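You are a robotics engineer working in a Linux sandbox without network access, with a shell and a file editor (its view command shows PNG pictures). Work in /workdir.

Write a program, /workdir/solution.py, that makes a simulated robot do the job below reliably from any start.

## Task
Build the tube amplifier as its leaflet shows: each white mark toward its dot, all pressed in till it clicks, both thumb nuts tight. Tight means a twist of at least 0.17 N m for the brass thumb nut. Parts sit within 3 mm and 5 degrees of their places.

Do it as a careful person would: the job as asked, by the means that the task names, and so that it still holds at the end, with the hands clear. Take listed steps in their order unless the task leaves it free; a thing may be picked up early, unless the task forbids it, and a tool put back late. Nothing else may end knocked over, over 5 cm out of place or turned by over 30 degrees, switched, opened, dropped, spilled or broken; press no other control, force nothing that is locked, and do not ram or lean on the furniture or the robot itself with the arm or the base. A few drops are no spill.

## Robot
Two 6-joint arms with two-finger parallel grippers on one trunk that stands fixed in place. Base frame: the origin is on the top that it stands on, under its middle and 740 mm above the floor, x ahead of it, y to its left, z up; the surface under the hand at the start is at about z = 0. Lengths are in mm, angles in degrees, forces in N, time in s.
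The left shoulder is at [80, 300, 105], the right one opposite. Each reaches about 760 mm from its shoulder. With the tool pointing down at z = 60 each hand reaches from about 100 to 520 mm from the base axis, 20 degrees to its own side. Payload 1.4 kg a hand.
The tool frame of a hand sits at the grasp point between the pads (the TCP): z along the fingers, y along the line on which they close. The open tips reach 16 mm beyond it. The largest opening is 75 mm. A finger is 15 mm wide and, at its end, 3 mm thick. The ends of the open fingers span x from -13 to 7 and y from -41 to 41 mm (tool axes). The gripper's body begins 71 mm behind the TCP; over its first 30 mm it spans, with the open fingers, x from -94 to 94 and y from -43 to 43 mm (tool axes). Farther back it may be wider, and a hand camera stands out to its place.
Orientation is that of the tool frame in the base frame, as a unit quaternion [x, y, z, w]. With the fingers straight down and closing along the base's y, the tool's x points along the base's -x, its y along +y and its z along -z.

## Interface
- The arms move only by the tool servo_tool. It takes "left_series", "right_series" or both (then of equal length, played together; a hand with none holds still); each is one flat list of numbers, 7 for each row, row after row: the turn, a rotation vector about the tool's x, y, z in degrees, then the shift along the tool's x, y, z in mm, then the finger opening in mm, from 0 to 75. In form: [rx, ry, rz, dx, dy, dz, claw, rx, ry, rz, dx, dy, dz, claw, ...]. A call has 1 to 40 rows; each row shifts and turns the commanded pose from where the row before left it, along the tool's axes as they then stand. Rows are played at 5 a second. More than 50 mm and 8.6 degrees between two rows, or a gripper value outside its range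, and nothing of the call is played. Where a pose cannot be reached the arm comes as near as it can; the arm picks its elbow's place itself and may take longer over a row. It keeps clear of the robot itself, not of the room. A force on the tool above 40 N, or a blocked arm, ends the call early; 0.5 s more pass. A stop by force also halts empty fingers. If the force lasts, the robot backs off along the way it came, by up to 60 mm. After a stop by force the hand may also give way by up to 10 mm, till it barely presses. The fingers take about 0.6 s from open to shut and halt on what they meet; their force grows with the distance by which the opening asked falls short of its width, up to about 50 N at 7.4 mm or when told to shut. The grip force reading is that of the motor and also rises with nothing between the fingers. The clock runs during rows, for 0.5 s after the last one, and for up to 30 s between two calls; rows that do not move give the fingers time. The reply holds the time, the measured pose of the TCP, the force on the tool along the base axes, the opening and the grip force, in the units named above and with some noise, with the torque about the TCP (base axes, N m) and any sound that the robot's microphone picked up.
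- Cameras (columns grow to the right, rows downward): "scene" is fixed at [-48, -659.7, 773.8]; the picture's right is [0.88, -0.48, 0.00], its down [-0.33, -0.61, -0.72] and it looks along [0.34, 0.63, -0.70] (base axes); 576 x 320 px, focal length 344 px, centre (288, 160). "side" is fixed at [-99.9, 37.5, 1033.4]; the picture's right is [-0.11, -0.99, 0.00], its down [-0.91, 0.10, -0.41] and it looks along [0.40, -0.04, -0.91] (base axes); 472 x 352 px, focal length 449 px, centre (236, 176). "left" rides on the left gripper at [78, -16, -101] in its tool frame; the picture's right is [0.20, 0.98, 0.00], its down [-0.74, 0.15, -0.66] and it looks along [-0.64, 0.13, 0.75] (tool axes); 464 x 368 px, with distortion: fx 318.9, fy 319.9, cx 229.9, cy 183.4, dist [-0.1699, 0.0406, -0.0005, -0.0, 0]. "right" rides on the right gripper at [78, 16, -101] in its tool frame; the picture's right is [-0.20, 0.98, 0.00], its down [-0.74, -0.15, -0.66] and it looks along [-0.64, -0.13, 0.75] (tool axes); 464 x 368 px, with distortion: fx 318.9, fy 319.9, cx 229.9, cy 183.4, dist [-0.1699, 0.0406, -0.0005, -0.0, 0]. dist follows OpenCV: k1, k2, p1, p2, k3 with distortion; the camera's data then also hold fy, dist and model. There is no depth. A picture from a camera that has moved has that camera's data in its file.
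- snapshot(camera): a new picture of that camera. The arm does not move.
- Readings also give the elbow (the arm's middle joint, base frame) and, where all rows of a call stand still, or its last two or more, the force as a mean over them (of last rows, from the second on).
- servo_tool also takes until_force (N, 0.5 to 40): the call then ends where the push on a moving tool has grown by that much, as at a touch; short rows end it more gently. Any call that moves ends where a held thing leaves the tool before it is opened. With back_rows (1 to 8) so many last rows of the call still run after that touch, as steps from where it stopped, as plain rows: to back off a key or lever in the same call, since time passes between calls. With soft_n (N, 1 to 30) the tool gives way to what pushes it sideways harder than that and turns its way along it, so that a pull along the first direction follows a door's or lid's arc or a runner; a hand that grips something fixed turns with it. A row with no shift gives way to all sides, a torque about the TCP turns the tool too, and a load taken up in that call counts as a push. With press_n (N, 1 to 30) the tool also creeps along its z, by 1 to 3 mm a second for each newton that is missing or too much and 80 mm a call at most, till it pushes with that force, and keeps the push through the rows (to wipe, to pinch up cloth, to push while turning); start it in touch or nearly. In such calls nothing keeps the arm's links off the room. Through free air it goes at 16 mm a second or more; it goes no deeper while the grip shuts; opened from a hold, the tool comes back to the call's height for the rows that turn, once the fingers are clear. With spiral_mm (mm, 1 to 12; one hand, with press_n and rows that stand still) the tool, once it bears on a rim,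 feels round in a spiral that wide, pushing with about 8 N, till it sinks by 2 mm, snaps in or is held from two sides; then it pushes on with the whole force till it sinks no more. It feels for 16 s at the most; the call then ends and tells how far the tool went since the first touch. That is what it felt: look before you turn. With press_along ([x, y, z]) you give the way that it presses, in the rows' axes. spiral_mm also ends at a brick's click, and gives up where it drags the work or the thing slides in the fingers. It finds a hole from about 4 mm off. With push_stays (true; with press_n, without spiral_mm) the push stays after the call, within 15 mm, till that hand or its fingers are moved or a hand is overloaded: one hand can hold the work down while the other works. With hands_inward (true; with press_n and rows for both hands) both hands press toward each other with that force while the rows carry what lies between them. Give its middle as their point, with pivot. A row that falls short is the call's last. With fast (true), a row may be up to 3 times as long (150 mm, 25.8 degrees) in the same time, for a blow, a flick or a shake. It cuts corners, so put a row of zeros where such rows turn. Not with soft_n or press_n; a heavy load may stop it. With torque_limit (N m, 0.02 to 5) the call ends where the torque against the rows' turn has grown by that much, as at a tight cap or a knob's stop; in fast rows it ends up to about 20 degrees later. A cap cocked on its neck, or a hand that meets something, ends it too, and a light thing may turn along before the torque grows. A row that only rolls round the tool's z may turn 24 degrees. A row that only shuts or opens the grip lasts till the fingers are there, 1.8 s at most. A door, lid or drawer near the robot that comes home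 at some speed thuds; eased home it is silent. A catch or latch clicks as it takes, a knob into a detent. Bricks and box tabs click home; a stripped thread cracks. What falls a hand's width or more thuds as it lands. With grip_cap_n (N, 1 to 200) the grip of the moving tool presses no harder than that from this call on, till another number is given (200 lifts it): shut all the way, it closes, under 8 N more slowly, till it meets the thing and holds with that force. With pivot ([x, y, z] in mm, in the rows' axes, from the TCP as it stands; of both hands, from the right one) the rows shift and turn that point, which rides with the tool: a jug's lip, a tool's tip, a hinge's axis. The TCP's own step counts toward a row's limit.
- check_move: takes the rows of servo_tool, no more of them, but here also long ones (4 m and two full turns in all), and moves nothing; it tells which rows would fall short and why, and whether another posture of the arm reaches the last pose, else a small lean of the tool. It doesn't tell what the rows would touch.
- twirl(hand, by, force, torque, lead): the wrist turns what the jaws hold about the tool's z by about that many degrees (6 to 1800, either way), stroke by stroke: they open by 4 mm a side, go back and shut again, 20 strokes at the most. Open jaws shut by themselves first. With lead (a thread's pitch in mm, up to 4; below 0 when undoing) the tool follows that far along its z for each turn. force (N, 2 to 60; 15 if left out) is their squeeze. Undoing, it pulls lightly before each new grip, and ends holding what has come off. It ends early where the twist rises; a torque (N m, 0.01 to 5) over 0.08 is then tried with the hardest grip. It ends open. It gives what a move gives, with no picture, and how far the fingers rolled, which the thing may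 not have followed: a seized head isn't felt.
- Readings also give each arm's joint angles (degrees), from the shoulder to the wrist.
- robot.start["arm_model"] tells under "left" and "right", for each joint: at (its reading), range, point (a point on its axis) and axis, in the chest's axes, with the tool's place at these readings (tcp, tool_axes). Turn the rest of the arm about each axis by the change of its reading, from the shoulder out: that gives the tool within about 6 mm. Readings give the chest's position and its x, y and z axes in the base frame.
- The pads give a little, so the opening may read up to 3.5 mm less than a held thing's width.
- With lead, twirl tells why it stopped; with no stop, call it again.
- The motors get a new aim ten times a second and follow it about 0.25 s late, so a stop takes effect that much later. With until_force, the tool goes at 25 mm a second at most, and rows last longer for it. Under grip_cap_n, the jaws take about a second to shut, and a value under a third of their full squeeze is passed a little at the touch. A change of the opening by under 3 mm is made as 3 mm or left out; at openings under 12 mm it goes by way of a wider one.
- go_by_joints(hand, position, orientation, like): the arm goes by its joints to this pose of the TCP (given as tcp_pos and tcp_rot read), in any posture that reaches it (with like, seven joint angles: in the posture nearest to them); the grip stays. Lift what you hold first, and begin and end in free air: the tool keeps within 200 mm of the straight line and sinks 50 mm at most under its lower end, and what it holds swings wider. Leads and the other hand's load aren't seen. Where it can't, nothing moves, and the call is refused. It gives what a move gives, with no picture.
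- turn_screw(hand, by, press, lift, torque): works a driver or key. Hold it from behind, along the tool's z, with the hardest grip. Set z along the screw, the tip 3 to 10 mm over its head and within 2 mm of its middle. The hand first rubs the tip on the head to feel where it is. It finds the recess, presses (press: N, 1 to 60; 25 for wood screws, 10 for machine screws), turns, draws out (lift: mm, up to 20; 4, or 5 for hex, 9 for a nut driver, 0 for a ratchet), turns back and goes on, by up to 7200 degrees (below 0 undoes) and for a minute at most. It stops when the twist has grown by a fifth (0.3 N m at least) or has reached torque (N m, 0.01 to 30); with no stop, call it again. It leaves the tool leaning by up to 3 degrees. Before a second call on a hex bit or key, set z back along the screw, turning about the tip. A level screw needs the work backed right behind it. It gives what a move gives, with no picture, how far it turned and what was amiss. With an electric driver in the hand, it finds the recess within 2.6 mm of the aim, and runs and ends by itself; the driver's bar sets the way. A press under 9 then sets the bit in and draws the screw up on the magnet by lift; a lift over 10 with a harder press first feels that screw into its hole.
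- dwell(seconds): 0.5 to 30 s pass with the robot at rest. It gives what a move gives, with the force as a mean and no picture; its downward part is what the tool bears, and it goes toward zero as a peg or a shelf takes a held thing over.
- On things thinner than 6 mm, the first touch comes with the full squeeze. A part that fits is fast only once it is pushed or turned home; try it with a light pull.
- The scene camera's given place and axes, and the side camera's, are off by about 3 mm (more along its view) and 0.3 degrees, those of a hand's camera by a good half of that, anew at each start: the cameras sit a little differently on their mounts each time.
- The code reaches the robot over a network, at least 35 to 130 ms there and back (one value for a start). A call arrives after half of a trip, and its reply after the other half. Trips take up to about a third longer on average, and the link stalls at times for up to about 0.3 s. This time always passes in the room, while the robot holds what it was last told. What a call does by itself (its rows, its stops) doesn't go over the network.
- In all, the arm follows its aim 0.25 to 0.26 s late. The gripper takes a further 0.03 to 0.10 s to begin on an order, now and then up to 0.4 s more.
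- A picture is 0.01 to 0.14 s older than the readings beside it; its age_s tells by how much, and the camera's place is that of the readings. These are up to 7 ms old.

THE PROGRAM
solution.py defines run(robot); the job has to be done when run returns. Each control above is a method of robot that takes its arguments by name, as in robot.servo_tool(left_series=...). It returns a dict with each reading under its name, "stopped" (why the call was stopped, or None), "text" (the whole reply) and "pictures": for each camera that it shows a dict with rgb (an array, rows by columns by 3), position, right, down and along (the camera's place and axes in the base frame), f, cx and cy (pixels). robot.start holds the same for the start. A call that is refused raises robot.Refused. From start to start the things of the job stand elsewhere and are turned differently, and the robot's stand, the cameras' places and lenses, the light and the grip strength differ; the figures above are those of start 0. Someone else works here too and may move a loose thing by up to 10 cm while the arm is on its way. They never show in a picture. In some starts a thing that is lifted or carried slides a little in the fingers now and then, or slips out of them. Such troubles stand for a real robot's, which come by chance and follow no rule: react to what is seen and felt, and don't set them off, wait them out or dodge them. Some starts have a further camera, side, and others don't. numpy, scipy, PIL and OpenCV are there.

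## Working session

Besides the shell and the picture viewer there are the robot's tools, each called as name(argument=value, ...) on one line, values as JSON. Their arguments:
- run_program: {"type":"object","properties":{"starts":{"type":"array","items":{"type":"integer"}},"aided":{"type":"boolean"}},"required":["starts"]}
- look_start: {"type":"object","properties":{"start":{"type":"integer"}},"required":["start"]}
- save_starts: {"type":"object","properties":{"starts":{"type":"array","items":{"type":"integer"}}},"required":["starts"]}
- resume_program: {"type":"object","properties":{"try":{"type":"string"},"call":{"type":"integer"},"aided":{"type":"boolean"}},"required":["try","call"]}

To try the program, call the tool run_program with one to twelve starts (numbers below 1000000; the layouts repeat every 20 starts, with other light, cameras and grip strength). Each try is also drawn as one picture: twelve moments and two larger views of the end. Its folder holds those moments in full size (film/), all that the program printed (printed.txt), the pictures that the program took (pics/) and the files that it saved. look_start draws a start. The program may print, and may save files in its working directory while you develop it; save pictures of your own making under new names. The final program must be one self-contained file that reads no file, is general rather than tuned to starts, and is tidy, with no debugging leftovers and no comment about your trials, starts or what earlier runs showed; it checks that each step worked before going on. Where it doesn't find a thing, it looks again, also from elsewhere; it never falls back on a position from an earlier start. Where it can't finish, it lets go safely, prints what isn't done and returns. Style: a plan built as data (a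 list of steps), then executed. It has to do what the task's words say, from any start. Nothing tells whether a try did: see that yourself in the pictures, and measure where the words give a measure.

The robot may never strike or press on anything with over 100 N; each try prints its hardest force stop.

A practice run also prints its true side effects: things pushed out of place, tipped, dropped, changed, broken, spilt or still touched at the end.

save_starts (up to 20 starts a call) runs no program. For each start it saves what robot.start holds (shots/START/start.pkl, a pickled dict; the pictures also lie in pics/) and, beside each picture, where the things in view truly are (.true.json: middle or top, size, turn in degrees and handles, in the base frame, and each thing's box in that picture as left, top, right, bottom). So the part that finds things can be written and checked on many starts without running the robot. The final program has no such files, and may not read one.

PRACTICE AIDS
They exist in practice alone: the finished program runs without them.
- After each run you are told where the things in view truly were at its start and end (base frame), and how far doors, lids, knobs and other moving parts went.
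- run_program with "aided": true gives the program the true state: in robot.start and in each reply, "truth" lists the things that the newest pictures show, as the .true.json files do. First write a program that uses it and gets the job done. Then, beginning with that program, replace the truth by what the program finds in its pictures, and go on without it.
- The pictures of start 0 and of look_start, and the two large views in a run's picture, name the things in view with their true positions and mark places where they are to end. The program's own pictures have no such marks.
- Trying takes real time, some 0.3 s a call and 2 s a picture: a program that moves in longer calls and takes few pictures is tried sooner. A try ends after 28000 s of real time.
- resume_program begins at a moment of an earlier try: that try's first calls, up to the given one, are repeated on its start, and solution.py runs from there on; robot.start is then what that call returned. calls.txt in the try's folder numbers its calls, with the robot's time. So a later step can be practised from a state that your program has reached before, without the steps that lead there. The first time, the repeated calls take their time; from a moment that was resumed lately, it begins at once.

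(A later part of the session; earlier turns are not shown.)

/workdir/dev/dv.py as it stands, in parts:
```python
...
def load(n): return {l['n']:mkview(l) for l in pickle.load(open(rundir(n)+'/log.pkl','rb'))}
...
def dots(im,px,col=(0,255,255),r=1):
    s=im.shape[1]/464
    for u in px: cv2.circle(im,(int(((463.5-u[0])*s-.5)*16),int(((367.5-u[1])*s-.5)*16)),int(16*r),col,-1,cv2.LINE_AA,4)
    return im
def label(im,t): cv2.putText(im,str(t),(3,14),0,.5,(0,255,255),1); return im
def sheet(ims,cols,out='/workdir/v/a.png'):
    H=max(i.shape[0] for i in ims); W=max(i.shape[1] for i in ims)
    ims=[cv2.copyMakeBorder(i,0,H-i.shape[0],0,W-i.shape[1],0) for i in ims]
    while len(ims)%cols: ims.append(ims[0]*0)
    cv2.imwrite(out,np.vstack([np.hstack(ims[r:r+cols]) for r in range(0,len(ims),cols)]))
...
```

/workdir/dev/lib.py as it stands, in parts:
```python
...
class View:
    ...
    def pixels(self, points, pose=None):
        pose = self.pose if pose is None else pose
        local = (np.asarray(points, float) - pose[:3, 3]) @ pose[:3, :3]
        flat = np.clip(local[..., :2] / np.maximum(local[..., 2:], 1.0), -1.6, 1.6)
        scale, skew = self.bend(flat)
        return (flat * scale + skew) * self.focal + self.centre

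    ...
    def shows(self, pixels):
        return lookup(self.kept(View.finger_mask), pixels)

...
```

run_program(starts=[6014,6015,6016,6017,6018,6019,6020,6021,6022,6023,8002,8005], aided=true)

```text
start 6014: the program ran to its end; ended at 1432 s after 763 calls; force stops 0; side effects: none; picture: runs/046_start6014/film.png
truly, at the start (base frame, mm): amplifier chassis middle [355.0, -30.0, 97.0], turned -90.0 degrees; guard bar middle [203.0, -30.0, 24.0], turned -90.0 degrees; output transformer middle [420.0, 348.0, 47.0], turned -73.0 degrees; can capacitor middle [420.0, 273.0, 49.0], turned -87.0 degrees; red-based power tube middle [420.0, 198.0, 58.0], turned -101.0 degrees; control knob middle [265.0, 348.0, 20.0], turned -115.0 degrees; output transformer middle [420.0, -333.0, 47.0], turned -68.0 degrees; can capacitor middle [420.0, -408.0, 49.0], turned -82.0 degrees; red-based power tube middle [420.0, -258.0, 58.0], turned -96.0 degrees; control knob middle [265.0, -408.0, 20.0], turned -110.0 degrees; black-based rectifier tube middle [345.0, -258.0, 64.0], turned -63.0 degrees; small tube middle [345.0, 198.0, 37.0], turned -77.0 degrees; tube shield middle [265.0, 273.0, 36.0], turned -91.0 degrees; small tube middle [345.0, 273.0, 37.0], turned -105.0 degrees; tube shield middle [265.0, -333.0, 36.0], turned -119.0 degrees; small tube middle [345.0, -333.0, 37.0], turned -72.0 degrees
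truly, at the end (base frame, mm): amplifier chassis middle [355.0, -30.0, 97.0], turned -90.0 degrees; guard bar middle [203.0, -30.0, 24.0], turned -90.0 degrees; output transformer middle [417.0, 85.0, 96.0], turned -90.0 degrees; can capacitor middle [417.0, -70.0, 98.0], turned -90.0 degrees; red-based power tube middle [357.0, 35.0, 107.0], turned -91.0 degrees; control knob middle [265.0, 348.0, 20.0], turned -115.0 degrees; output transformer middle [417.0, -145.0, 96.0], turned -91.0 degrees; can capacitor middle [418.0, 10.0, 98.0], turned -90.0 degrees; red-based power tube middle [357.0, -95.0, 107.0], turned -90.0 degrees; control knob middle [265.0, -408.0, 20.0], turned -110.0 degrees; black-based rectifier tube middle [357.0, -30.0, 113.0], turned -91.0 degrees; small tube middle [295.0, -30.0, 88.0], turned -77.0 degrees; tube shield middle [116.0, 238.0, 14.0], turned 164.0 degrees; small tube middle [295.0, 26.0, 88.0], turned -95.0 degrees; tube shield middle [295.0, -30.0, 93.0], turned -139.0 degrees; small tube middle [295.0, -86.0, 88.0], turned -96.0 degrees
fit the right capacitor: the capacitor is lost
fit the left capacitor: the capacitor is not turned as it was taken to be
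fit the right small tube: the small tube is lost
fit the left shield: the shield is lost
fit the right shield: there is no way to hold the shield
fit the right shield: there is no way to hold the shield
fit the right shield: there is no way to hold the shield
fit the right shield: there is no way to hold the shield
fit the right shield: there is no way to hold the shield
not done: fit the right shield
not done: fit the right knob
not done: fit the left knob

start 6015: the program ran to its end; ended at 1875 s after 811 calls; force stops 0; side effects: none; picture: runs/046_start6015/film.png
truly, at the start (base frame, mm): amplifier chassis middle [355.0, -30.0, 97.0], turned -90.0 degrees; guard bar middle [203.0, -30.0, 24.0], turned -90.0 degrees; output transformer middle [420.0, 348.0, 47.0], turned -73.0 degrees; can capacitor middle [420.0, 273.0, 49.0], turned -87.0 degrees; red-based power tube middle [420.0, 198.0, 58.0], turned -101.0 degrees; control knob middle [265.0, 348.0, 20.0], turned -115.0 degrees; output transformer middle [420.0, -333.0, 47.0], turned -68.0 degrees; can capacitor middle [420.0, -408.0, 49.0], turned -82.0 degrees; red-based power tube middle [420.0, -258.0, 58.0], turned -96.0 degrees; control knob middle [265.0, -408.0, 20.0], turned -110.0 degrees; black-based rectifier tube middle [345.0, -258.0, 64.0], turned -63.0 degrees; small tube middle [345.0, 198.0, 37.0], turned -77.0 degrees; tube shield middle [265.0, 273.0, 36.0], turned -91.0 degrees; small tube middle [345.0, 273.0, 37.0], turned -105.0 degrees; tube shield middle [265.0, -333.0, 36.0], turned -119.0 degrees; small tube middle [345.0, -333.0, 37.0], turned -72.0 degrees
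truly, at the end (base frame, mm): amplifier chassis middle [355.0, -30.0, 97.0], turned -90.0 degrees; guard bar middle [203.0, -30.0, 24.0], turned -90.0 degrees; output transformer middle [417.0, 85.0, 96.0], turned -89.0 degrees; can capacitor middle [417.0, 10.0, 98.0], turned -90.0 degrees; red-based power tube middle [297.0, 241.0, 56.0], turned 75.0 degrees; control knob middle [265.0, 348.0, 20.0], turned -115.0 degrees; output transformer middle [417.0, -145.0, 96.0], turned -91.0 degrees; can capacitor middle [417.0, -70.0, 98.0], turned -89.0 degrees; red-based power tube middle [357.0, 35.0, 107.0], turned -90.0 degrees; control knob middle [265.0, -408.0, 20.0], turned -110.0 degrees; black-based rectifier tube middle [101.0, -180.0, 15.0], turned 26.0 degrees; small tube middle [345.0, 198.0, 37.0], turned -77.0 degrees; tube shield middle [265.0, 273.0, 36.0], turned -91.0 degrees; small tube middle [345.0, 273.0, 37.0], turned -105.0 degrees; tube shield middle [265.0, -333.0, 36.0], turned -119.0 degrees; small tube middle [345.0, -333.0, 37.0], turned -72.0 degrees
fit the left power tube: the power tube is lost
fit the left power tube: the power tube is not where it was
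fit the left power tube: the power tube is not where it was
fit the rectifier tube: the rectifier tube is lost
fit the rectifier tube: a rectifier tube is not to be found
fit the rectifier tube: a rectifier tube is not to be found
fit the rectifier tube: a rectifier tube is not to be found
fit the rectifier tube: a rectifier tube is not to be found
not done: fit the rectifier tube
not done: fit the right power tube
not done: fit the right small tube
not done: fit the left small tube
not done: fit the middle small tube
not done: fit the left shield
not done: fit the middle shield
not done: fit the right shield
not done: fit the right knob
not done: fit the left knob

start 6016: the program ran to its end; ended at 1556 s after 673 calls; force stops 0; side effects: none; picture: runs/046_start6016/film.png
truly, at the start (base frame, mm): amplifier chassis middle [355.0, -30.0, 97.0], turned -90.0 degrees; guard bar middle [203.0, -30.0, 24.0], turned -90.0 degrees; output transformer middle [420.0, 348.0, 47.0], turned -73.0 degrees; can capacitor middle [420.0, 273.0, 49.0], turned -87.0 degrees; red-based power tube middle [420.0, 198.0, 58.0], turned -101.0 degrees; control knob middle [265.0, 348.0, 20.0], turned -115.0 degrees; output transformer middle [420.0, -333.0, 47.0], turned -68.0 degrees; can capacitor middle [420.0, -408.0, 49.0], turned -82.0 degrees; red-based power tube middle [420.0, -258.0, 58.0], turned -96.0 degrees; control knob middle [265.0, -408.0, 20.0], turned -110.0 degrees; black-based rectifier tube middle [345.0, -258.0, 64.0], turned -63.0 degrees; small tube middle [345.0, 198.0, 37.0], turned -77.0 degrees; tube shield middle [265.0, 273.0, 36.0], turned -91.0 degrees; small tube middle [345.0, 273.0, 37.0], turned -105.0 degrees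; tube shield middle [265.0, -333.0, 36.0], turned -119.0 degrees; small tube middle [345.0, -333.0, 37.0], turned -72.0 degrees
truly, at the end (base frame, mm): amplifier chassis middle [355.0, -30.0, 97.0], turned -90.0 degrees; guard bar middle [203.0, -30.0, 24.0], turned -90.0 degrees; output transformer middle [417.0, 85.0, 96.0], turned -89.0 degrees; can capacitor middle [418.0, 10.0, 99.0], turned -90.0 degrees; red-based power tube middle [357.0, 35.0, 107.0], turned -90.0 degrees; control knob middle [265.0, 348.0, 20.0], turned -115.0 degrees; output transformer middle [417.0, -145.0, 96.0], turned -91.0 degrees; can capacitor middle [417.0, -70.0, 98.0], turned -89.0 degrees; red-based power tube middle [420.0, -258.0, 58.0], turned -96.0 degrees; control knob middle [265.0, -408.0, 20.0], turned -110.0 degrees; black-based rectifier tube middle [256.0, -316.0, 25.0], turned 51.0 degrees; small tube middle [345.0, 198.0, 37.0], turned -77.0 degrees; tube shield middle [265.0, 273.0, 36.0], turned -91.0 degrees; small tube middle [345.0, 273.0, 37.0], turned -105.0 degrees; tube shield middle [196.0, -357.0, 23.0], turned 62.0 degrees; small tube middle [345.0, -333.0, 37.0], turned -72.0 degrees
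fit the rectifier tube: the rectifier tube is lost
fit the rectifier tube: a rectifier tube is not to be found
fit the rectifier tube: the rectifier tube is not where it was
fit the rectifier tube: a rectifier tube is not to be found
fit the rectifier tube: a shield is not where it was
not done: fit the rectifier tube
not done: fit the right power tube
not done: fit the right small tube
not done: fit the left small tube
not done: fit the middle small tube
not done: fit the left shield
not done: fit the middle shield
not done: fit the right shield
not done: fit the right knob
not done: fit the left knob

start 6017: the program ran to its end; ended at 1330 s after 475 calls; force stops 0; side effects: none; picture: runs/046_start6017/film.png
truly, at the start (base frame, mm): amplifier chassis middle [355.0, -30.0, 97.0], turned -90.0 degrees; guard bar middle [203.0, -30.0, 24.0], turned -90.0 degrees; output transformer middle [420.0, 348.0, 47.0], turned -73.0 degrees; can capacitor middle [420.0, 273.0, 49.0], turned -87.0 degrees; red-based power tube middle [420.0, 198.0, 58.0], turned -101.0 degrees; control knob middle [265.0, 348.0, 20.0], turned -115.0 degrees; output transformer middle [420.0, -333.0, 47.0], turned -68.0 degrees; can capacitor middle [420.0, -408.0, 49.0], turned -82.0 degrees; red-based power tube middle [420.0, -258.0, 58.0], turned -96.0 degrees; control knob middle [265.0, -408.0, 20.0], turned -110.0 degrees; black-based rectifier tube middle [345.0, -258.0, 64.0], turned -63.0 degrees; small tube middle [345.0, 198.0, 37.0], turned -77.0 degrees; tube shield middle [265.0, 273.0, 36.0], turned -91.0 degrees; small tube middle [345.0, 273.0, 37.0], turned -105.0 degrees; tube shield middle [265.0, -333.0, 36.0], turned -119.0 degrees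; small tube middle [345.0, -333.0, 37.0], turned -72.0 degrees
truly, at the end (base frame, mm): amplifier chassis middle [355.0, -30.0, 97.0], turned -90.0 degrees; guard bar middle [203.0, -30.0, 24.0], turned -90.0 degrees; output transformer middle [396.0, 46.0, 91.0], turned -22.0 degrees; can capacitor middle [420.0, 273.0, 49.0], turned -87.0 degrees; red-based power tube middle [420.0, 198.0, 58.0], turned -101.0 degrees; control knob middle [265.0, 348.0, 20.0], turned -115.0 degrees; output transformer middle [420.0, -333.0, 47.0], turned -68.0 degrees; can capacitor middle [420.0, -408.0, 49.0], turned -82.0 degrees; red-based power tube middle [420.0, -258.0, 58.0], turned -96.0 degrees; control knob middle [265.0, -408.0, 20.0], turned -110.0 degrees; black-based rectifier tube middle [345.0, -258.0, 64.0], turned -63.0 degrees; small tube middle [345.0, 198.0, 37.0], turned -77.0 degrees; tube shield middle [265.0, 273.0, 36.0], turned -91.0 degrees; small tube middle [345.0, 273.0, 37.0], turned -105.0 degrees; tube shield middle [265.0, -333.0, 36.0], turned -119.0 degrees; small tube middle [345.0, -333.0, 37.0], turned -72.0 degrees
fit the left transformer: the transformer is lost
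fit the left transformer: the fallen transformer is not where it was
fit the left transformer: a transformer is not to be found
fit the left transformer: the fallen transformer is not where it was
fit the left transformer: a transformer is not to be found
not done: fit the left transformer
not done: fit the right transformer
not done: fit the right capacitor
not done: fit the left capacitor
not done: fit the left power tube
not done: fit the rectifier tube
not done: fit the right power tube
not done: fit the right small tube
not done: fit the left small tube
not done: fit the middle small tube
not done: fit the left shield
not done: fit the middle shield
not done: fit the right shield
not done: fit the right knob
not done: fit the left knob

start 6018: the program ran to its end; ended at 1740 s after 747 calls; force stops 0; side effects: none; picture: runs/046_start6018/film.png
truly, at the start (base frame, mm): amplifier chassis middle [355.0, -30.0, 97.0], turned -90.0 degrees; guard bar middle [203.0, -30.0, 24.0], turned -90.0 degrees; output transformer middle [420.0, 348.0, 47.0], turned -73.0 degrees; can capacitor middle [420.0, 273.0, 49.0], turned -87.0 degrees; red-based power tube middle [420.0, 198.0, 58.0], turned -101.0 degrees; control knob middle [265.0, 348.0, 20.0], turned -115.0 degrees; output transformer middle [420.0, -333.0, 47.0], turned -68.0 degrees; can capacitor middle [420.0, -408.0, 49.0], turned -82.0 degrees; red-based power tube middle [420.0, -258.0, 58.0], turned -96.0 degrees; control knob middle [265.0, -408.0, 20.0], turned -110.0 degrees; black-based rectifier tube middle [345.0, -258.0, 64.0], turned -63.0 degrees; small tube middle [345.0, 198.0, 37.0], turned -77.0 degrees; tube shield middle [265.0, 273.0, 36.0], turned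 -91.0 degrees; small tube middle [345.0, 273.0, 37.0], turned -105.0 degrees; tube shield middle [265.0, -333.0, 36.0], turned -119.0 degrees; small tube middle [345.0, -333.0, 37.0], turned -72.0 degrees
truly, at the end (base frame, mm): amplifier chassis middle [355.0, -30.0, 97.0], turned -90.0 degrees; guard bar middle [203.0, -30.0, 24.0], turned -90.0 degrees; output transformer middle [417.0, 85.0, 96.0], turned -90.0 degrees; can capacitor middle [424.0, 271.0, 49.0], turned -91.0 degrees; red-based power tube middle [420.0, 198.0, 58.0], turned -101.0 degrees; control knob middle [265.0, 348.0, 20.0], turned -115.0 degrees; output transformer middle [417.0, -145.0, 96.0], turned -90.0 degrees; can capacitor middle [509.0, -366.0, 38.0], turned -78.0 degrees; red-based power tube middle [420.0, -258.0, 58.0], turned -96.0 degrees; control knob middle [265.0, -408.0, 20.0], turned -110.0 degrees; black-based rectifier tube middle [345.0, -258.0, 64.0], turned -63.0 degrees; small tube middle [345.0, 198.0, 37.0], turned -77.0 degrees; tube shield middle [263.0, 274.0, 36.0], turned -91.0 degrees; small tube middle [292.0, 253.0, 20.0], turned -39.0 degrees; tube shield middle [265.0, -333.0, 36.0], turned -119.0 degrees; small tube middle [345.0, -333.0, 37.0], turned -72.0 degrees
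fit the left transformer: the transformer is lost
fit the right capacitor: the capacitor is lost
fit the right capacitor: the fallen capacitor is not where it was
fit the right capacitor: a capacitor is not to be found
fit the right capacitor: the fallen capacitor is not where it was
fit the right capacitor: the fallen capacitor is not where it was
not done: fit the right capacitor
not done: fit the left capacitor
not done: fit the left power tube
not done: fit the rectifier tube
not done: fit the right power tube
not done: fit the right small tube
not done: fit the left small tube
not done: fit the middle small tube
not done: fit the left shield
not done: fit the middle shield
not done: fit the right shield
not done: fit the right knob
not done: fit the left knob

start 6019: the program ran to its end; ended at 1588 s after 660 calls; force stops 0; side effects: none; picture: runs/046_start6019/film.png
truly, at the start (base frame, mm): amplifier chassis middle [355.0, -30.0, 97.0], turned -90.0 degrees; guard bar middle [203.0, -30.0, 24.0], turned -90.0 degrees; output transformer middle [420.0, 348.0, 47.0], turned -73.0 degrees; can capacitor middle [420.0, 273.0, 49.0], turned -87.0 degrees; red-based power tube middle [420.0, 198.0, 58.0], turned -101.0 degrees; control knob middle [265.0, 348.0, 20.0], turned -115.0 degrees; output transformer middle [420.0, -333.0, 47.0], turned -68.0 degrees; can capacitor middle [420.0, -408.0, 49.0], turned -82.0 degrees; red-based power tube middle [420.0, -258.0, 58.0], turned -96.0 degrees; control knob middle [265.0, -408.0, 20.0], turned -110.0 degrees; black-based rectifier tube middle [345.0, -258.0, 64.0], turned -63.0 degrees; small tube middle [345.0, 198.0, 37.0], turned -77.0 degrees; tube shield middle [265.0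, 273.0, 36.0], turned -91.0 degrees; small tube middle [345.0, 273.0, 37.0], turned -105.0 degrees; tube shield middle [265.0, -333.0, 36.0], turned -119.0 degrees; small tube middle [345.0, -333.0, 37.0], turned -72.0 degrees
truly, at the end (base frame, mm): amplifier chassis middle [355.0, -30.0, 97.0], turned -90.0 degrees; guard bar middle [203.0, -30.0, 24.0], turned -90.0 degrees; output transformer middle [417.0, 85.0, 96.0], turned -89.0 degrees; can capacitor middle [416.0, -70.0, 99.0], turned -90.0 degrees; red-based power tube middle [452.0, 197.0, 60.0], turned -97.0 degrees; control knob middle [265.0, 348.0, 20.0], turned -115.0 degrees; output transformer middle [417.0, -145.0, 96.0], turned -90.0 degrees; can capacitor middle [417.0, 10.0, 98.0], turned -90.0 degrees; red-based power tube middle [420.0, -258.0, 58.0], turned -96.0 degrees; control knob middle [265.0, -408.0, 20.0], turned -110.0 degrees; black-based rectifier tube middle [345.0, -258.0, 64.0], turned -63.0 degrees; small tube middle [345.0, 198.0, 37.0], turned -77.0 degrees; tube shield middle [265.0, 273.0, 36.0], turned -91.0 degrees; small tube middle [345.0, 273.0, 37.0], turned -105.0 degrees; tube shield middle [265.0, -333.0, 36.0], turned -119.0 degrees; small tube middle [345.0, -333.0, 37.0], turned -72.0 degrees
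fit the right capacitor: the capacitor is lost
fit the left power tube: the power tube is lost
fit the left power tube: the power tube is not where it was
fit the left power tube: a power tube is not to be found
fit the left power tube: the power tube is not where it was
fit the left power tube: the power tube is not where it was
not done: fit the left power tube
not done: fit the rectifier tube
not done: fit the right power tube
not done: fit the right small tube
not done: fit the left small tube
not done: fit the middle small tube
not done: fit the left shield
not done: fit the middle shield
not done: fit the right shield
not done: fit the right knob
not done: fit the left knob

start 6020: the program ran to its end; ended at 1414 s after 519 calls; force stops 0; side effects: none; picture: runs/046_start6020/film.png
truly, at the start (base frame, mm): amplifier chassis middle [355.0, -30.0, 97.0], turned -90.0 degrees; guard bar middle [203.0, -30.0, 24.0], turned -90.0 degrees; output transformer middle [420.0, 348.0, 47.0], turned -73.0 degrees; can capacitor middle [420.0, 273.0, 49.0], turned -87.0 degrees; red-based power tube middle [420.0, 198.0, 58.0], turned -101.0 degrees; control knob middle [265.0, 348.0, 20.0], turned -115.0 degrees; output transformer middle [420.0, -333.0, 47.0], turned -68.0 degrees; can capacitor middle [420.0, -408.0, 49.0], turned -82.0 degrees; red-based power tube middle [420.0, -258.0, 58.0], turned -96.0 degrees; control knob middle [265.0, -408.0, 20.0], turned -110.0 degrees; black-based rectifier tube middle [345.0, -258.0, 64.0], turned -63.0 degrees; small tube middle [345.0, 198.0, 37.0], turned -77.0 degrees; tube shield middle [265.0, 273.0, 36.0], turned -91.0 degrees; small tube middle [345.0, 273.0, 37.0], turned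 -105.0 degrees; tube shield middle [265.0, -333.0, 36.0], turned -119.0 degrees; small tube middle [345.0, -333.0, 37.0], turned -72.0 degrees
truly, at the end (base frame, mm): amplifier chassis middle [355.0, -30.0, 97.0], turned -90.0 degrees; guard bar middle [203.0, -30.0, 24.0], turned -90.0 degrees; output transformer middle [434.0, 208.0, 56.0], turned -87.0 degrees; can capacitor middle [420.0, 273.0, 49.0], turned -87.0 degrees; red-based power tube middle [452.0, 158.0, 39.0], turned -89.0 degrees; control knob middle [265.0, 348.0, 20.0], turned -115.0 degrees; output transformer middle [420.0, -333.0, 47.0], turned -68.0 degrees; can capacitor middle [420.0, -408.0, 49.0], turned -82.0 degrees; red-based power tube middle [420.0, -258.0, 58.0], turned -96.0 degrees; control knob middle [265.0, -408.0, 20.0], turned -110.0 degrees; black-based rectifier tube middle [345.0, -258.0, 64.0], turned -63.0 degrees; small tube middle [345.0, 198.0, 37.0], turned -77.0 degrees; tube shield middle [265.0, 273.0, 36.0], turned -91.0 degrees; small tube middle [345.0, 273.0, 37.0], turned -105.0 degrees; tube shield middle [265.0, -333.0, 36.0], turned -119.0 degrees; small tube middle [345.0, -333.0, 37.0], turned -72.0 degrees
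fit the left transformer: the transformer is lost
fit the left transformer: a transformer is not to be found
fit the left transformer: a transformer is not to be found
fit the left transformer: a transformer is not to be found
fit the left transformer: a transformer is not to be found
not done: fit the left transformer
not done: fit the right transformer
not done: fit the right capacitor
not done: fit the left capacitor
not done: fit the left power tube
not done: fit the rectifier tube
not done: fit the right power tube
not done: fit the right small tube
not done: fit the left small tube
not done: fit the middle small tube
not done: fit the left shield
not done: fit the middle shield
not done: fit the right shield
not done: fit the right knob
not done: fit the left knob

start 6021: the program ran to its end; ended at 1401 s after 680 calls; force stops 0; side effects: none; picture: runs/046_start6021/film.png
truly, at the start (base frame, mm): amplifier chassis middle [355.0, -30.0, 97.0], turned -90.0 degrees; guard bar middle [203.0, -30.0, 24.0], turned -90.0 degrees; output transformer middle [420.0, 348.0, 47.0], turned -73.0 degrees; can capacitor middle [420.0, 273.0, 49.0], turned -87.0 degrees; red-based power tube middle [420.0, 198.0, 58.0], turned -101.0 degrees; control knob middle [265.0, 348.0, 20.0], turned -115.0 degrees; output transformer middle [420.0, -333.0, 47.0], turned -68.0 degrees; can capacitor middle [420.0, -408.0, 49.0], turned -82.0 degrees; red-based power tube middle [420.0, -258.0, 58.0], turned -96.0 degrees; control knob middle [265.0, -408.0, 20.0], turned -110.0 degrees; black-based rectifier tube middle [345.0, -258.0, 64.0], turned -63.0 degrees; small tube middle [345.0, 198.0, 37.0], turned -77.0 degrees; tube shield middle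 [265.0, 273.0, 36.0], turned -91.0 degrees; small tube middle [345.0, 273.0, 37.0], turned -105.0 degrees; tube shield middle [265.0, -333.0, 36.0], turned -119.0 degrees; small tube middle [345.0, -333.0, 37.0], turned -72.0 degrees
truly, at the end (base frame, mm): amplifier chassis middle [355.0, -30.0, 97.0], turned -90.0 degrees; guard bar middle [203.0, -30.0, 24.0], turned -90.0 degrees; output transformer middle [417.0, 85.0, 96.0], turned -89.0 degrees; can capacitor middle [417.0, 10.0, 99.0], turned -90.0 degrees; red-based power tube middle [357.0, 35.0, 107.0], turned -90.0 degrees; control knob middle [265.0, 348.0, 20.0], turned -115.0 degrees; output transformer middle [417.0, -145.0, 96.0], turned -90.0 degrees; can capacitor middle [416.0, -70.0, 98.0], turned -90.0 degrees; red-based power tube middle [357.0, -95.0, 107.0], turned -91.0 degrees; control knob middle [265.0, -408.0, 20.0], turned -110.0 degrees; black-based rectifier tube middle [357.0, -30.0, 113.0], turned -90.0 degrees; small tube middle [263.0, 174.0, 20.0], turned -87.0 degrees; tube shield middle [265.0, 273.0, 36.0], turned -91.0 degrees; small tube middle [345.0, 273.0, 37.0], turned -105.0 degrees; tube shield middle [265.0, -333.0, 36.0], turned -119.0 degrees; small tube middle [338.0, -327.0, 37.0], turned -75.0 degrees
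fit the right capacitor: the capacitor is lost
fit the right capacitor: the small tube is not where it was
fit the right capacitor: a small tube is not where it was
fit the right small tube: the small tube is not where it was
fit the right small tube: the small tube is not where it was
fit the right small tube: the small tube is not where it was
fit the right small tube: the small tube is lost
fit the right small tube: there is no way to hold the fallen small tube
not done: fit the right small tube
not done: fit the left small tube
not done: fit the middle small tube
not done: fit the left shield
not done: fit the middle shield
not done: fit the right shield
not done: fit the right knob
not done: fit the left knob

start 6022: the program ran to its end; ended at 850 s after 386 calls; force stops 0; side effects: none; picture: runs/046_start6022/film.png
truly, at the start (base frame, mm): amplifier chassis middle [357.0, -28.0, 97.0], turned -91.0 degrees; guard bar middle [205.0, -25.0, 24.0], turned -91.0 degrees; output transformer middle [427.0, 349.0, 47.0], turned -74.0 degrees; can capacitor middle [426.0, 274.0, 49.0], turned -88.0 degrees; red-based power tube middle [425.0, 199.0, 58.0], turned -102.0 degrees; control knob middle [272.0, 352.0, 20.0], turned -116.0 degrees; output transformer middle [417.0, -332.0, 47.0], turned -69.0 degrees; can capacitor middle [416.0, -407.0, 49.0], turned -83.0 degrees; red-based power tube middle [418.0, -257.0, 58.0], turned -97.0 degrees; control knob middle [261.0, -404.0, 20.0], turned -111.0 degrees; black-based rectifier tube middle [343.0, -255.0, 64.0], turned -64.0 degrees; small tube middle [350.0, 201.0, 37.0], turned -78.0 degrees; tube shield middle [271.0, 277.0, 36.0], turned -92.0 degrees; small tube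 middle [351.0, 276.0, 37.0], turned -106.0 degrees; tube shield middle [262.0, -329.0, 36.0], turned -120.0 degrees; small tube middle [342.0, -330.0, 37.0], turned -73.0 degrees
truly, at the end (base frame, mm): amplifier chassis middle [357.0, -28.0, 97.0], turned -91.0 degrees; guard bar middle [205.0, -25.0, 24.0], turned -91.0 degrees; output transformer middle [420.0, 87.0, 96.0], turned -90.0 degrees; can capacitor middle [420.0, 12.0, 99.0], turned -91.0 degrees; red-based power tube middle [312.0, 69.0, 75.0], turned -80.0 degrees; control knob middle [272.0, 352.0, 20.0], turned -116.0 degrees; output transformer middle [417.0, -143.0, 96.0], turned -91.0 degrees; can capacitor middle [418.0, -68.0, 98.0], turned -90.0 degrees; red-based power tube middle [418.0, -257.0, 58.0], turned -97.0 degrees; control knob middle [261.0, -404.0, 20.0], turned -111.0 degrees; black-based rectifier tube middle [343.0, -255.0, 64.0], turned -64.0 degrees; small tube middle [350.0, 201.0, 37.0], turned -78.0 degrees; tube shield middle [271.0, 277.0, 36.0], turned -92.0 degrees; small tube middle [351.0, 276.0, 37.0], turned -106.0 degrees; tube shield middle [262.0, -329.0, 36.0], turned -120.0 degrees; small tube middle [342.0, -330.0, 37.0], turned -73.0 degrees
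fit the left power tube: the power tube is lost
fit the left power tube: a power tube is not to be found
fit the left power tube: there is no way to hold the fallen power tube
fit the left power tube: there is no way to hold the fallen power tube
fit the left power tube: there is no way to hold the fallen power tube
not done: fit the left power tube
not done: fit the rectifier tube
not done: fit the right power tube
not done: fit the right small tube
not done: fit the left small tube
not done: fit the middle small tube
not done: fit the left shield
not done: fit the middle shield
not done: fit the right shield
not done: fit the right knob
not done: fit the left knob

start 6023: the program ran to its end; ended at 1653 s after 709 calls; force stops 0; side effects: none; picture: runs/046_start6023/film.png
truly, at the start (base frame, mm): amplifier chassis middle [349.0, -38.0, 97.0], turned -89.0 degrees; guard bar middle [197.0, -39.0, 24.0], turned -89.0 degrees; output transformer middle [411.0, 341.0, 47.0], turned -72.0 degrees; can capacitor middle [411.0, 266.0, 49.0], turned -86.0 degrees; red-based power tube middle [412.0, 191.0, 58.0], turned -100.0 degrees; control knob middle [256.0, 339.0, 20.0], turned -114.0 degrees; output transformer middle [417.0, -340.0, 47.0], turned -67.0 degrees; can capacitor middle [418.0, -415.0, 49.0], turned -81.0 degrees; red-based power tube middle [416.0, -265.0, 58.0], turned -95.0 degrees; control knob middle [263.0, -417.0, 20.0], turned -109.0 degrees; black-based rectifier tube middle [341.0, -266.0, 64.0], turned -62.0 degrees; small tube middle [337.0, 190.0, 37.0], turned -76.0 degrees; tube shield middle [256.0, 264.0, 36.0], turned -90.0 degrees; small tube middle [336.0, 265.0, 37.0], turned -104.0 degrees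; tube shield middle [262.0, -342.0, 36.0], turned -118.0 degrees; small tube middle [342.0, -341.0, 37.0], turned -71.0 degrees
truly, at the end (base frame, mm): amplifier chassis middle [349.0, -38.0, 97.0], turned -89.0 degrees; guard bar middle [197.0, -37.0, 24.0], turned -90.0 degrees; output transformer middle [410.0, 78.0, 96.0], turned -88.0 degrees; can capacitor middle [410.0, 3.0, 98.0], turned -90.0 degrees; red-based power tube middle [350.0, 27.0, 107.0], turned -89.0 degrees; control knob middle [256.0, 339.0, 20.0], turned -114.0 degrees; output transformer middle [412.0, -152.0, 96.0], turned -90.0 degrees; can capacitor middle [412.0, -77.0, 98.0], turned -88.0 degrees; red-based power tube middle [416.0, -265.0, 58.0], turned -95.0 degrees; control knob middle [263.0, -417.0, 20.0], turned -109.0 degrees; black-based rectifier tube middle [174.0, -245.0, 24.0], turned 102.0 degrees; small tube middle [337.0, 190.0, 37.0], turned -76.0 degrees; tube shield middle [256.0, 264.0, 36.0], turned -90.0 degrees; small tube middle [336.0, 265.0, 37.0], turned -104.0 degrees; tube shield middle [262.0, -342.0, 36.0], turned -118.0 degrees; small tube middle [342.0, -341.0, 37.0], turned -71.0 degrees
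fit the left power tube: the left hand finds no free way
fit the rectifier tube: the rectifier tube is lost
fit the rectifier tube: a rectifier tube is not to be found
fit the rectifier tube: a rectifier tube is not to be found
fit the rectifier tube: a rectifier tube is not to be found
fit the rectifier tube: a rectifier tube is not to be found
not done: fit the rectifier tube
not done: fit the right power tube
not done: fit the right small tube
not done: fit the left small tube
not done: fit the middle small tube
not done: fit the left shield
not done: fit the middle shield
not done: fit the right shield
not done: fit the right knob
not done: fit the left knob

start 8002: the program ran to its end; ended at 1803 s after 1132 calls; force stops 0; side effects: none; picture: runs/046_start8002/film.png
truly, at the start (base frame, mm): amplifier chassis middle [357.0, -28.0, 97.0], turned -91.0 degrees; guard bar middle [205.0, -25.0, 24.0], turned -91.0 degrees; output transformer middle [427.0, 349.0, 47.0], turned -74.0 degrees; can capacitor middle [426.0, 274.0, 49.0], turned -88.0 degrees; red-based power tube middle [425.0, 199.0, 58.0], turned -102.0 degrees; control knob middle [272.0, 352.0, 20.0], turned -116.0 degrees; output transformer middle [417.0, -332.0, 47.0], turned -69.0 degrees; can capacitor middle [416.0, -407.0, 49.0], turned -83.0 degrees; red-based power tube middle [418.0, -257.0, 58.0], turned -97.0 degrees; control knob middle [261.0, -404.0, 20.0], turned -111.0 degrees; black-based rectifier tube middle [343.0, -255.0, 64.0], turned -64.0 degrees; small tube middle [350.0, 201.0, 37.0], turned -78.0 degrees; tube shield middle [271.0, 277.0, 36.0], turned -92.0 degrees; small tube middle [351.0, 276.0, 37.0], turned -106.0 degrees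; tube shield middle [262.0, -329.0, 36.0], turned -120.0 degrees; small tube middle [342.0, -330.0, 37.0], turned -73.0 degrees
truly, at the end (base frame, mm): amplifier chassis middle [357.0, -28.0, 97.0], turned -91.0 degrees; guard bar middle [358.0, -27.0, 177.0], turned -91.0 degrees; output transformer middle [420.0, 86.0, 96.0], turned -90.0 degrees; can capacitor middle [419.0, 11.0, 98.0], turned -91.0 degrees; red-based power tube middle [360.0, 37.0, 107.0], turned -90.0 degrees; control knob middle [297.0, 98.0, 72.0], turned -92.0 degrees; output transformer middle [417.0, -143.0, 96.0], turned -91.0 degrees; can capacitor middle [418.0, -68.0, 98.0], turned -91.0 degrees; red-based power tube middle [358.0, -93.0, 107.0], turned -91.0 degrees; control knob middle [293.0, -152.0, 72.0], turned -92.0 degrees; black-based rectifier tube middle [359.0, -28.0, 113.0], turned -91.0 degrees; small tube middle [297.0, -27.0, 88.0], turned -77.0 degrees; tube shield middle [298.0, 29.0, 93.0], turned -42.0 degrees; small tube middle [298.0, 29.0, 88.0], turned -96.0 degrees; tube shield middle [296.0, -82.0, 93.0], turned -130.0 degrees; small tube middle [296.0, -83.0, 88.0], turned -76.0 degrees
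fit the left transformer: FORCED transformer
fit the right capacitor: FORCED capacitor
fit the left power tube: FORCED power tube
fit the rectifier tube: FORCED rectifier tube
fit the right small tube: FORCED small tube
fit the left shield: FORCED shield
fit the right knob: FORCED knob
fit the guard bar: FORCED bar
fit the right thumb nut: stopped in row 8 (right hand): the held thing left the tool; the commanded pose is now the measured one
fit the right thumb nut: there is no way to hold the fallen thumb nut
fit the right thumb nut: there is no way to hold the fallen thumb nut
fit the right thumb nut: there is no way to hold the fallen thumb nut
fit the right thumb nut: the fallen thumb nut is not where it was
fit the right thumb nut: the fallen thumb nut is not where it was
fit the right thumb nut: the fallen thumb nut is not where it was
fit the right thumb nut: the fallen thumb nut is not where it was
not done: fit the right thumb nut
not done: fit the left thumb nut

start 8005: the program ran to its end; ended at 2019 s after 1302 calls; force stops 0; side effects: none; picture: runs/046_start8005/film.png
truly, at the start (base frame, mm): amplifier chassis middle [359.0, -33.0, 97.0], turned -91.0 degrees; guard bar middle [207.0, -30.0, 24.0], turned -91.0 degrees; output transformer middle [434.0, 343.0, 47.0], turned -74.0 degrees; can capacitor middle [432.0, 268.0, 49.0], turned -88.0 degrees; red-based power tube middle [430.0, 193.0, 58.0], turned -102.0 degrees; control knob middle [279.0, 347.0, 20.0], turned -116.0 degrees; output transformer middle [417.0, -338.0, 47.0], turned -69.0 degrees; can capacitor middle [415.0, -413.0, 49.0], turned -83.0 degrees; red-based power tube middle [418.0, -263.0, 58.0], turned -97.0 degrees; control knob middle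 [260.0, -409.0, 20.0], turned -111.0 degrees; black-based rectifier tube middle [343.0, -261.0, 64.0], turned -64.0 degrees; small tube middle [355.0, 195.0, 37.0], turned -78.0 degrees; tube shield middle [277.0, 272.0, 36.0], turned -92.0 degrees; small tube middle [357.0, 270.0, 37.0], turned -106.0 degrees; tube shield middle [262.0, -334.0, 36.0], turned -120.0 degrees; small tube middle [342.0, -336.0, 37.0], turned -73.0 degrees
truly, at the end (base frame, mm): amplifier chassis middle [359.0, -34.0, 97.0], turned -91.0 degrees; guard bar middle [361.0, -34.0, 176.0], turned -92.0 degrees; output transformer middle [423.0, 80.0, 96.0], turned -91.0 degrees; can capacitor middle [422.0, 5.0, 98.0], turned -92.0 degrees; red-based power tube middle [362.0, 31.0, 107.0], turned -91.0 degrees; control knob middle [300.0, 93.0, 72.0], turned -92.0 degrees; output transformer middle [418.0, -150.0, 96.0], turned -92.0 degrees; can capacitor middle [420.0, -75.0, 98.0], turned -92.0 degrees; red-based power tube middle [359.0, -99.0, 107.0], turned -92.0 degrees; control knob middle [294.0, -157.0, 72.0], turned -91.0 degrees; black-based rectifier tube middle [361.0, -34.0, 113.0], turned -92.0 degrees; small tube middle [299.0, -32.0, 88.0], turned -88.0 degrees; tube shield middle [300.0, 23.0, 93.0], turned -42.0 degrees; small tube middle [300.0, 23.0, 88.0], turned -96.0 degrees; tube shield middle [297.0, -88.0, 93.0], turned -141.0 degrees; small tube middle [297.0, -88.0, 88.0], turned -123.0 degrees
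fit the left transformer: FORCED transformer
fit the right capacitor: FORCED capacitor
fit the left power tube: FORCED power tube
fit the rectifier tube: FORCED rectifier tube
fit the right small tube: FORCED small tube
fit the left shield: FORCED shield
fit the right knob: FORCED knob
fit the guard bar: FORCED bar
fit the right thumb nut: FORCED thumb nut
```

```bash
cd /workdir; for s in 6014 6015 6016 6017 6018 6019 6020 6021 6022 6023; do echo == $s; grep -E "NOTE (dropped|gathered|stood|astray)|TROUBLE|CRASH|NOTE survey.*\[\]" runs/046_start$s/out.txt | sed 's/np.float64//g; s/fit the //; s/NOTE //' | cut -c1-130 | head -16; done
```

```text
== 6014
[57] survey 0 []
[143] dropped capacitor [423.1 -72.7 135.5]
[147] TROUBLE right capacitor the capacitor is lost
[153] gathered capacitor [417.3 -70.9 102.7] 0 [383.3 -62.2  80.9]
[185] stood [ 208.3 -392.3   26.5] 90 [('can capa', [214.0, -387.0, 27.0], 90)]
[218] stood [ 208.4 -422.3   53.8] 0 [('can capa', [207.0, -423.0, 47.0], 0)]
[297] TROUBLE left capacitor the capacitor is not turned as it was taken to be
[441] dropped small tube [ 281.7 -115.9  105. ]
[445] TROUBLE right small tube the small tube is lost
[451] gathered small tube [293.8 -90.2  99.2] 0 [ 281.9 -114.3   60.4]
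[562] dropped shield [258.3 190.5 127.2]
[566] TROUBLE left shield the shield is lost
[576] gathered shield [295.   25.3 124.5] 1 [295.7 -87.9  60.2]
[651] survey -20 []
[750] TROUBLE right shield there is no way to hold the shield
[754] TROUBLE right shield there is no way to hold the shield
== 6015
[57] survey 0 []
[202] dropped power tube [366.8  29.  164.5]
[206] TROUBLE left power tube the power tube is lost
[212] gathered power tube [356.5  35.1 100.6] 0 [323.5  74.   79. ]
[246] stood [206.8 328.9  25.3] 90 [('red-base', [207.0, 320.0, 25.0], 92)]
[281] stood [296.8 238.9  62.5] 0 [('red-base', [297.0, 241.0, 56.0], 0)]
[290] TROUBLE left power tube the power tube is not where it was
[298] gathered power tube [ 419.9 -259.    24.6] 0 [ 418.2 -257.6   25.9]
[308] TROUBLE left power tube the power tube is not where it was
[316] gathered power tube [ 418.2 -257.6   25.9] 0 [ 418.2 -258.6   25.8]
[372] dropped rectifier tube [ 278.2 -152.7  108.4]
[376] TROUBLE rectifier tube the rectifier tube is lost
[387] gathered rectifier tube [357.3 -31.  113.8] 1 [356.8  33.9  74.8]
[490] TROUBLE rectifier tube a rectifier tube is not to be found
[596] TROUBLE rectifier tube a rectifier tube is not to be found
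[702] TROUBLE rectifier tube a rectifier tube is not to be found
== 6016
[57] survey 0 []
[242] dropped rectifier tube [ 252.1 -192.3  108.7]
[246] TROUBLE rectifier tube the rectifier tube is lost
[256] gathered rectifier tube [357.4 -31.6 100. ] 1 [344.9 197.8   9.3]
[360] TROUBLE rectifier tube a rectifier tube is not to be found
[432] survey 50 []
[465] stood [ 206.8 -390.2   25.3] 90 [('black-ba', [211.0, -385.0, 24.0], 92)]
[500] stood [ 296.8 -360.2   68.5] 0 []
[508] TROUBLE rectifier tube the rectifier tube is not where it was
[520] gathered rectifier tube [ 296.8 -360.2   22.5] 1 [344.9 197.8   9.3]
[624] TROUBLE rectifier tube a rectifier tube is not to be found
[660] survey 15 []
[668] TROUBLE rectifier tube a shield is not where it was
== 6017
[57] survey 0 []
[69] dropped transformer [419.6  87.3 169.6]
[73] TROUBLE left transformer the transformer is lost
[83] gathered transformer [415.6  84.5 112.1] 1 [ 345.  -333.8    8.9]
[116] survey 30 []
[122] TROUBLE left transformer the fallen transformer is not where it was
[132] gathered transformer [ 487.7 -288.7   17.2] 1 [ 345.  -333.8    8.9]
[242] TROUBLE left transformer a transformer is not to be found
[346] survey 30 []
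[352] TROUBLE left transformer the fallen transformer is not where it was
[362] gathered transformer [ 442.9 -283.7   48.3] 1 [ 345.  -333.8    8.9]
[472] TROUBLE left transformer a transformer is not to be found
== 6018
[57] survey 0 []
[70] dropped transformer [380.4 285.9 146.4]
[74] TROUBLE left transformer the transformer is lost
[84] gathered transformer [417.8  84.2 101.3] 1 [ 344.7 -332.8    9.2]
[121] survey 30 []
[158] stood [206.7 329.   31.9] 90 [('output t', [209.0, 324.0, 32.0], 90)]
[193] stood [206.9 209.   51.9] 0 [('output t', [205.0, 211.0, 45.0], 0)]
[313] dropped capacitor [ 420.8 -404.6  105.5]
[318] TROUBLE right capacitor the capacitor is lost
[328] gathered capacitor [417.5 -70.6 100.5] 1 [417.   84.3  74.8]
[404] survey 15 []
[410] TROUBLE right capacitor the fallen capacitor is not where it was
[420] gathered capacitor [ 480.8 -364.7   13.7] 1 [417.   84.3  74.8]
[532] TROUBLE right capacitor a capacitor is not to be found
[648] survey 15 []
[654] TROUBLE right capacitor the fallen capacitor is not where it was
== 6019
[57] survey 0 []
[137] dropped capacitor [ 427.7 -395.6  163.7]
[142] TROUBLE right capacitor the capacitor is lost
[152] gathered capacitor [416.9 -71.2 100.5] 1 [346.1 197.4   9. ]
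[190] survey 30 []
[223] stood [ 205.8 -390.1   26.5] 90 [('can capa', [212.0, -386.0, 27.0], 90)]
[257] stood [ 205.7 -420.1   53.8] 0 [('can capa', [206.0, -423.0, 47.0], 0)]
[361] dropped power tube [425.4 192.  111.7]
[365] TROUBLE left power tube the power tube is lost
[375] gathered power tube [357.3  34.5 100. ] 1 [417.    9.2  74.8]
[412] survey -20 []
[415] TROUBLE left power tube the power tube is not where it was
[427] gathered power tube [466.7 196.8  25.8] 1 [417.    9.2  74.8]
[530] TROUBLE left power tube a power tube is not to be found
[566] survey 0 []
[569] TROUBLE left power tube the power tube is not where it was
== 6020
[57] survey 0 []
[69] dropped transformer [414.7 248.5 129.8]
[73] TROUBLE left transformer the transformer is lost
[83] gathered transformer [416.9  85.  111.6] 1 [ 344.3 -332.8    9.2]
[190] TROUBLE left transformer a transformer is not to be found
[298] TROUBLE left transformer a transformer is not to be found
[408] TROUBLE left transformer a transformer is not to be found
[516] TROUBLE left transformer a transformer is not to be found
== 6021
[57] survey 0 []
[138] dropped capacitor [ 421.3 -349.2  110.5]
[143] TROUBLE right capacitor the capacitor is lost
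[153] gathered capacitor [417.3 -71.1 114.1] 1 [ 344.2 -334.4    9.3]
[189] survey 30 []
[197] TROUBLE right capacitor the small tube is not where it was
[207] gathered small tube [ 344.2 -334.4    9.3] 0 [ 331.6 -322.5    9.4]
[215] TROUBLE right capacitor a small tube is not where it was
[227] gathered small tube [ 331.6 -322.5    9.4] 1 [ 393.3 -367.4   43. ]
[265] survey -20 []
[299] stood [ 207.1 -360.7   26.5] 90 [('can capa', [214.0, -355.0, 27.0], 90)]
[333] stood [ 207.2 -420.7   53.8] 0 [('can capa', [208.0, -421.0, 47.0], 0)]
[504] TROUBLE right small tube the small tube is not where it was
[514] gathered small tube [ 302.4 -135.3   77.7] 1 [416.8 -70.5  74.8]
[550] survey 15 []
[552] TROUBLE right small tube the small tube is not where it was
== 6022
[57] survey 0 []
[203] dropped power tube [374.4  27.7 202.6]
[207] TROUBLE left power tube the power tube is lost
[217] gathered power tube [359.1  36.8  98.8] 1 [349.5 201.1   9.2]
[322] TROUBLE left power tube a power tube is not to be found
[360] survey -40 []
[367] TROUBLE left power tube there is no way to hold the fallen power tube
[375] TROUBLE left power tube there is no way to hold the fallen power tube
[383] TROUBLE left power tube there is no way to hold the fallen power tube
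== 6023
[57] survey 0 []
[202] TROUBLE left power tube the left hand finds no free way
[270] dropped rectifier tube [ 254.6 -192.   108. ]
[274] TROUBLE rectifier tube the rectifier tube is lost
[284] gathered rectifier tube [352.7 -38.9 101.2] 1 [338.2 188.    9.4]
[388] TROUBLE rectifier tube a rectifier tube is not to be found
[494] TROUBLE rectifier tube a rectifier tube is not to be found
[600] TROUBLE rectifier tube a rectifier tube is not to be found
[706] TROUBLE rectifier tube a rectifier tube is not to be found
```

```bash
cd /workdir && grep -n "held thing left" -B14 -A30 runs/046_start8002/out.txt | sed 's/np.float64//g' | cut -c1-210
```

```text
647-[991]   down 1.0 [ 0.3  0.3  2.1  0.1 -0.2  0.2 -0.2  0.3  0.4  0.3 -0.1  0.2] [1.5 0.3 0.7] [1.  0.9 2. ]
648-[992]   down -1.0 [ 0.3  0.1  1.6 -0.  -0.3  0.1 -0.3  0.7 -0.   0.4 -0.2  0.3] [ 1.8 -0.7  1.9] [0.5 0.7 1.2]
649-[993]   down -3.0 [ 0.1 -0.2  0.7 -0.3 -0.5  0.2  0.2 -0.2 -0.1  0.4 -0.3  0.3] [ 1.7 -0.2  1.9] [1.7 1.6 3.3]
650-[994]   end left 994 96 0.82 [ 0.1 -0.   0.   0.3 -0.1  0.1]
651-[995]   end right 995 105 0.88 [-0.   0.   0.1 -0.1 -0.1 -0.1]
652-[998]   end left 998 76 0.75 [-0.3 -1.3  0.2 -0.  -0.3  0.1]
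653-[999]   end right 999 91 0.86 [ 0.7  3.8  0.6  0.  -0.   0.3]
654-[999] == state fit the right thumb nut
655-[999] thumb nut right 27.9 yaw -11 -21 lean 28 [ 263.8 -255.7    9.5]
656-[1002]   seen 1002 1.0
657-[1004]   seen 1004 1.0
658-[1006]   at [-0.7  0.4  1.1 -0.   0.  -0. ] [ 0.2 -0.8  0.4  0.1  0.  -0. ]
659-[1009]   held 1009 1.0 [ 0.6  0.2  0.4  0.1 -0.1 -0.1]
660-[1009] == state picked
661:[1010] TROUBLE fit the right thumb nut stopped in row 8 (right hand): the held thing left the tool; the commanded pose is now the measured one
662-[1010] == state trouble
663-[1016]   stock thumb nut [([301.0, -224.0, 17.0], 0, 0.17), ([427.0, -339.0, 7.0], 0, 0.07), ([380.0, -232.0, 38.0], 91, -0.05), ([160.0, -349.0, 22.0], 89, -0.13)]
664-[1018]   stock thumb nut [([339.0, -217.0, 20.0], 73, 0.22), ([301.0, -224.0, 17.0], 0, 0.17), ([427.0, -339.0, 7.0], 0, 0.07), ([160.0, -349.0, 22.0], 89, -0.13)]
665-[1018] NOTE gathered thumb nut [ 304.5 -222.1  147.4] 0 [ 338.2 -209.9   17.5]
666-[1018] == state fit the right thumb nut
667-[1024] NOTE fallen thumb nut [(array([ 338.5, -217.2,   19.7]), -88, 73, 0.22), (array([ 335.5, -218.4,   18.7]), -90, 69, 0.69), (array([ 338.5, -217.2,   19.7]), 92, 107, 0.0)]
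668-[1024] TROUBLE fit the right thumb nut there is no way to hold the fallen thumb nut
669-[1024] == state trouble
670-[1026] == state fit the right thumb nut
671-[1032] NOTE fallen thumb nut [(array([ 335.5, -218.4,   18.7]), -90, 69, 0.22), (array([ 335.1, -218.5,   16.7]), -89, 70, 0.5), (array([ 335.4, -222.9,   19.7]), 90, 110, -0.14)]
672-[1032] TROUBLE fit the right thumb nut there is no way to hold the fallen thumb nut
673-[1032] == state trouble
674-[1034] == state fit the right thumb nut
675-[1040] NOTE fallen thumb nut [(array([ 335.1, -218.5,   16.7]), -89, 70, 0.22), (array([ 334.8, -219.9,   14.3]), -90, 69, 0.64), (array([ 335.1, -218.5,   16.7]), 91, 110, 0.0)]
676-[1040] TROUBLE fit the right thumb nut there is no way to hold the fallen thumb nut
677-[1040] == state trouble
678-[1042] == state fit the right thumb nut
679-[1048] NOTE fallen thumb nut [(array([ 334.8, -219.9,   14.3]), -90, 69, 0.22), (array([ 334.8, -217.9,   13.8]), -91, 71, 0.14), (array([ 334.7, -223.9,   15.1]), 89, 109, -0.14)]
680-[1048] TROUBLE fit the right thumb nut the fallen thumb nut is not where it was
681-[1048] == state trouble
682-[1054]   stock thumb nut [([302.0, -226.0, 17.0], 0, 0.19), ([343.0, -214.0, 20.0], 103, -0.16), ([379.0, -239.0, 40.0], 86, -0.17)]
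683-[1056]   stock thumb nut [([379.0, -229.0, 38.0], 91, 0.22), ([302.0, -226.0, 17.0], 0, 0.19), ([394.0, -177.0, 82.0], 91, -0.24), ([425.0, -211.0, 22.0], 81, -0.31)]
684-[1056] NOTE gathered thumb nut [ 334.8 -212.8   11.5] 0 [ 372.7 -225.6   38.5]
685-[1056] == state fit the right thumb nut
686-[1062] NOTE fallen thumb nut [(array([ 379.3, -229.3,   38.3]), -29, 91, 0.22), (array([ 381.4, -226. ,   38.2]), -28, 91, -0.21), (array([ 383. , -228.6,   38. ]), 180, 90, -0.01)]
687-[1062] TROUBLE fit the right thumb nut the fallen thumb nut is not where it was
688-[1062] == state trouble
689-[1068]   stock thumb nut [([434.0, -345.0, 8.0], 0, 0.04), ([274.0, -208.0, 21.0], 91, 0.01), ([474.0, -183.0, 11.0], 90, -0.06), ([297.0, -402.0, 22.0], 91, -0.35)]
690-[1070]   stock thumb nut [([434.0, -345.0, 8.0], 0, 0.04), ([274.0, -208.0, 21.0], 91, 0.01), ([474.0, -183.0, 11.0], 90, -0.06), ([297.0, -402.0, 22.0], 91, -0.35)]
691-[1072]   stock thumb nut [([434.0, -345.0, 8.0], 0, 0.04), ([274.0, -208.0, 21.0], 91, 0.01), ([518.0, -240.0, 11.0], 90, -0.18), ([461.0, -189.0, 21.0], 90, -0.24)]
```

```bash
cd /workdir && ./p <<'E'
ims=[]
for st,name,n0,n1 in ((8002,'nut',1010,2000),(6015,'red-b',282,320),(6015,'rectif',376,900),(6016,'rectif',246,430),(6017,'transf',73,900),(6018,'capac',318,900),(6019,'red-b',365,900),(6020,'transf',73,900),(6022,'red-b',207,900),(6023,'rectif',274,900),(6021,'small',500,556),(6014,'shield',745,900)):
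    V=[v for v in load((46,st)).values() if n0<v.n<n1]
    T0={(t['name'],tuple(t['centre'])) for t in pk((46,st),'truth0')}
    T=[t for v in V if v.truth for t in v.truth if name in t['name'] and (t.get('tilt',0)>4 or st==6015 and t['centre'][2]<57 and t['centre'][1]>0 or st==8002 and (t['name'],tuple(t['centre'])) not in T0)]
    if not T: print(st,'none'); continue
    t=T[-1]; c=np.array(t['centre'],float)
    vs=[v for v in V if v.shows(v.pixels(c[None]))[0]]
    vs=sorted(vs,key=lambda v:np.linalg.norm(v.pixels(c[None])[0]-[230,120])+np.linalg.norm(v.eye-c))
    print(st,t['name'],t['centre'],t['tilt'],len(vs))
    if vs: ims.append(label(dots(big(vs[0],1),vs[0].pixels(c[None]),r=2),'%d %d'%(st,vs[0].n)))
sheet(ims,4)
E
```

```text
8002 none
6015 red-based power tube [297.0, 241.0, 56.0] 0 7
6015 black-based rectifier tube [101.0, -180.0, 15.0] 92 8
6016 black-based rectifier tube [159.0, -199.0, 22.0] 101 6
6017 output transformer [396.0, 46.0, 91.0] 90 31
6018 can capacitor [509.0, -366.0, 38.0] 180 68
6019 red-based power tube [452.0, 197.0, 60.0] 46 50
6020 output transformer [434.0, 208.0, 56.0] 61 64
6022 red-based power tube [312.0, 69.0, 75.0] 92 31
6023 black-based rectifier tube [174.0, -245.0, 24.0] 94 18
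6021 small tube [338.0, -327.0, 37.0] 35 9
6014 tube shield [116.0, 238.0, 14.0] 90 0
```

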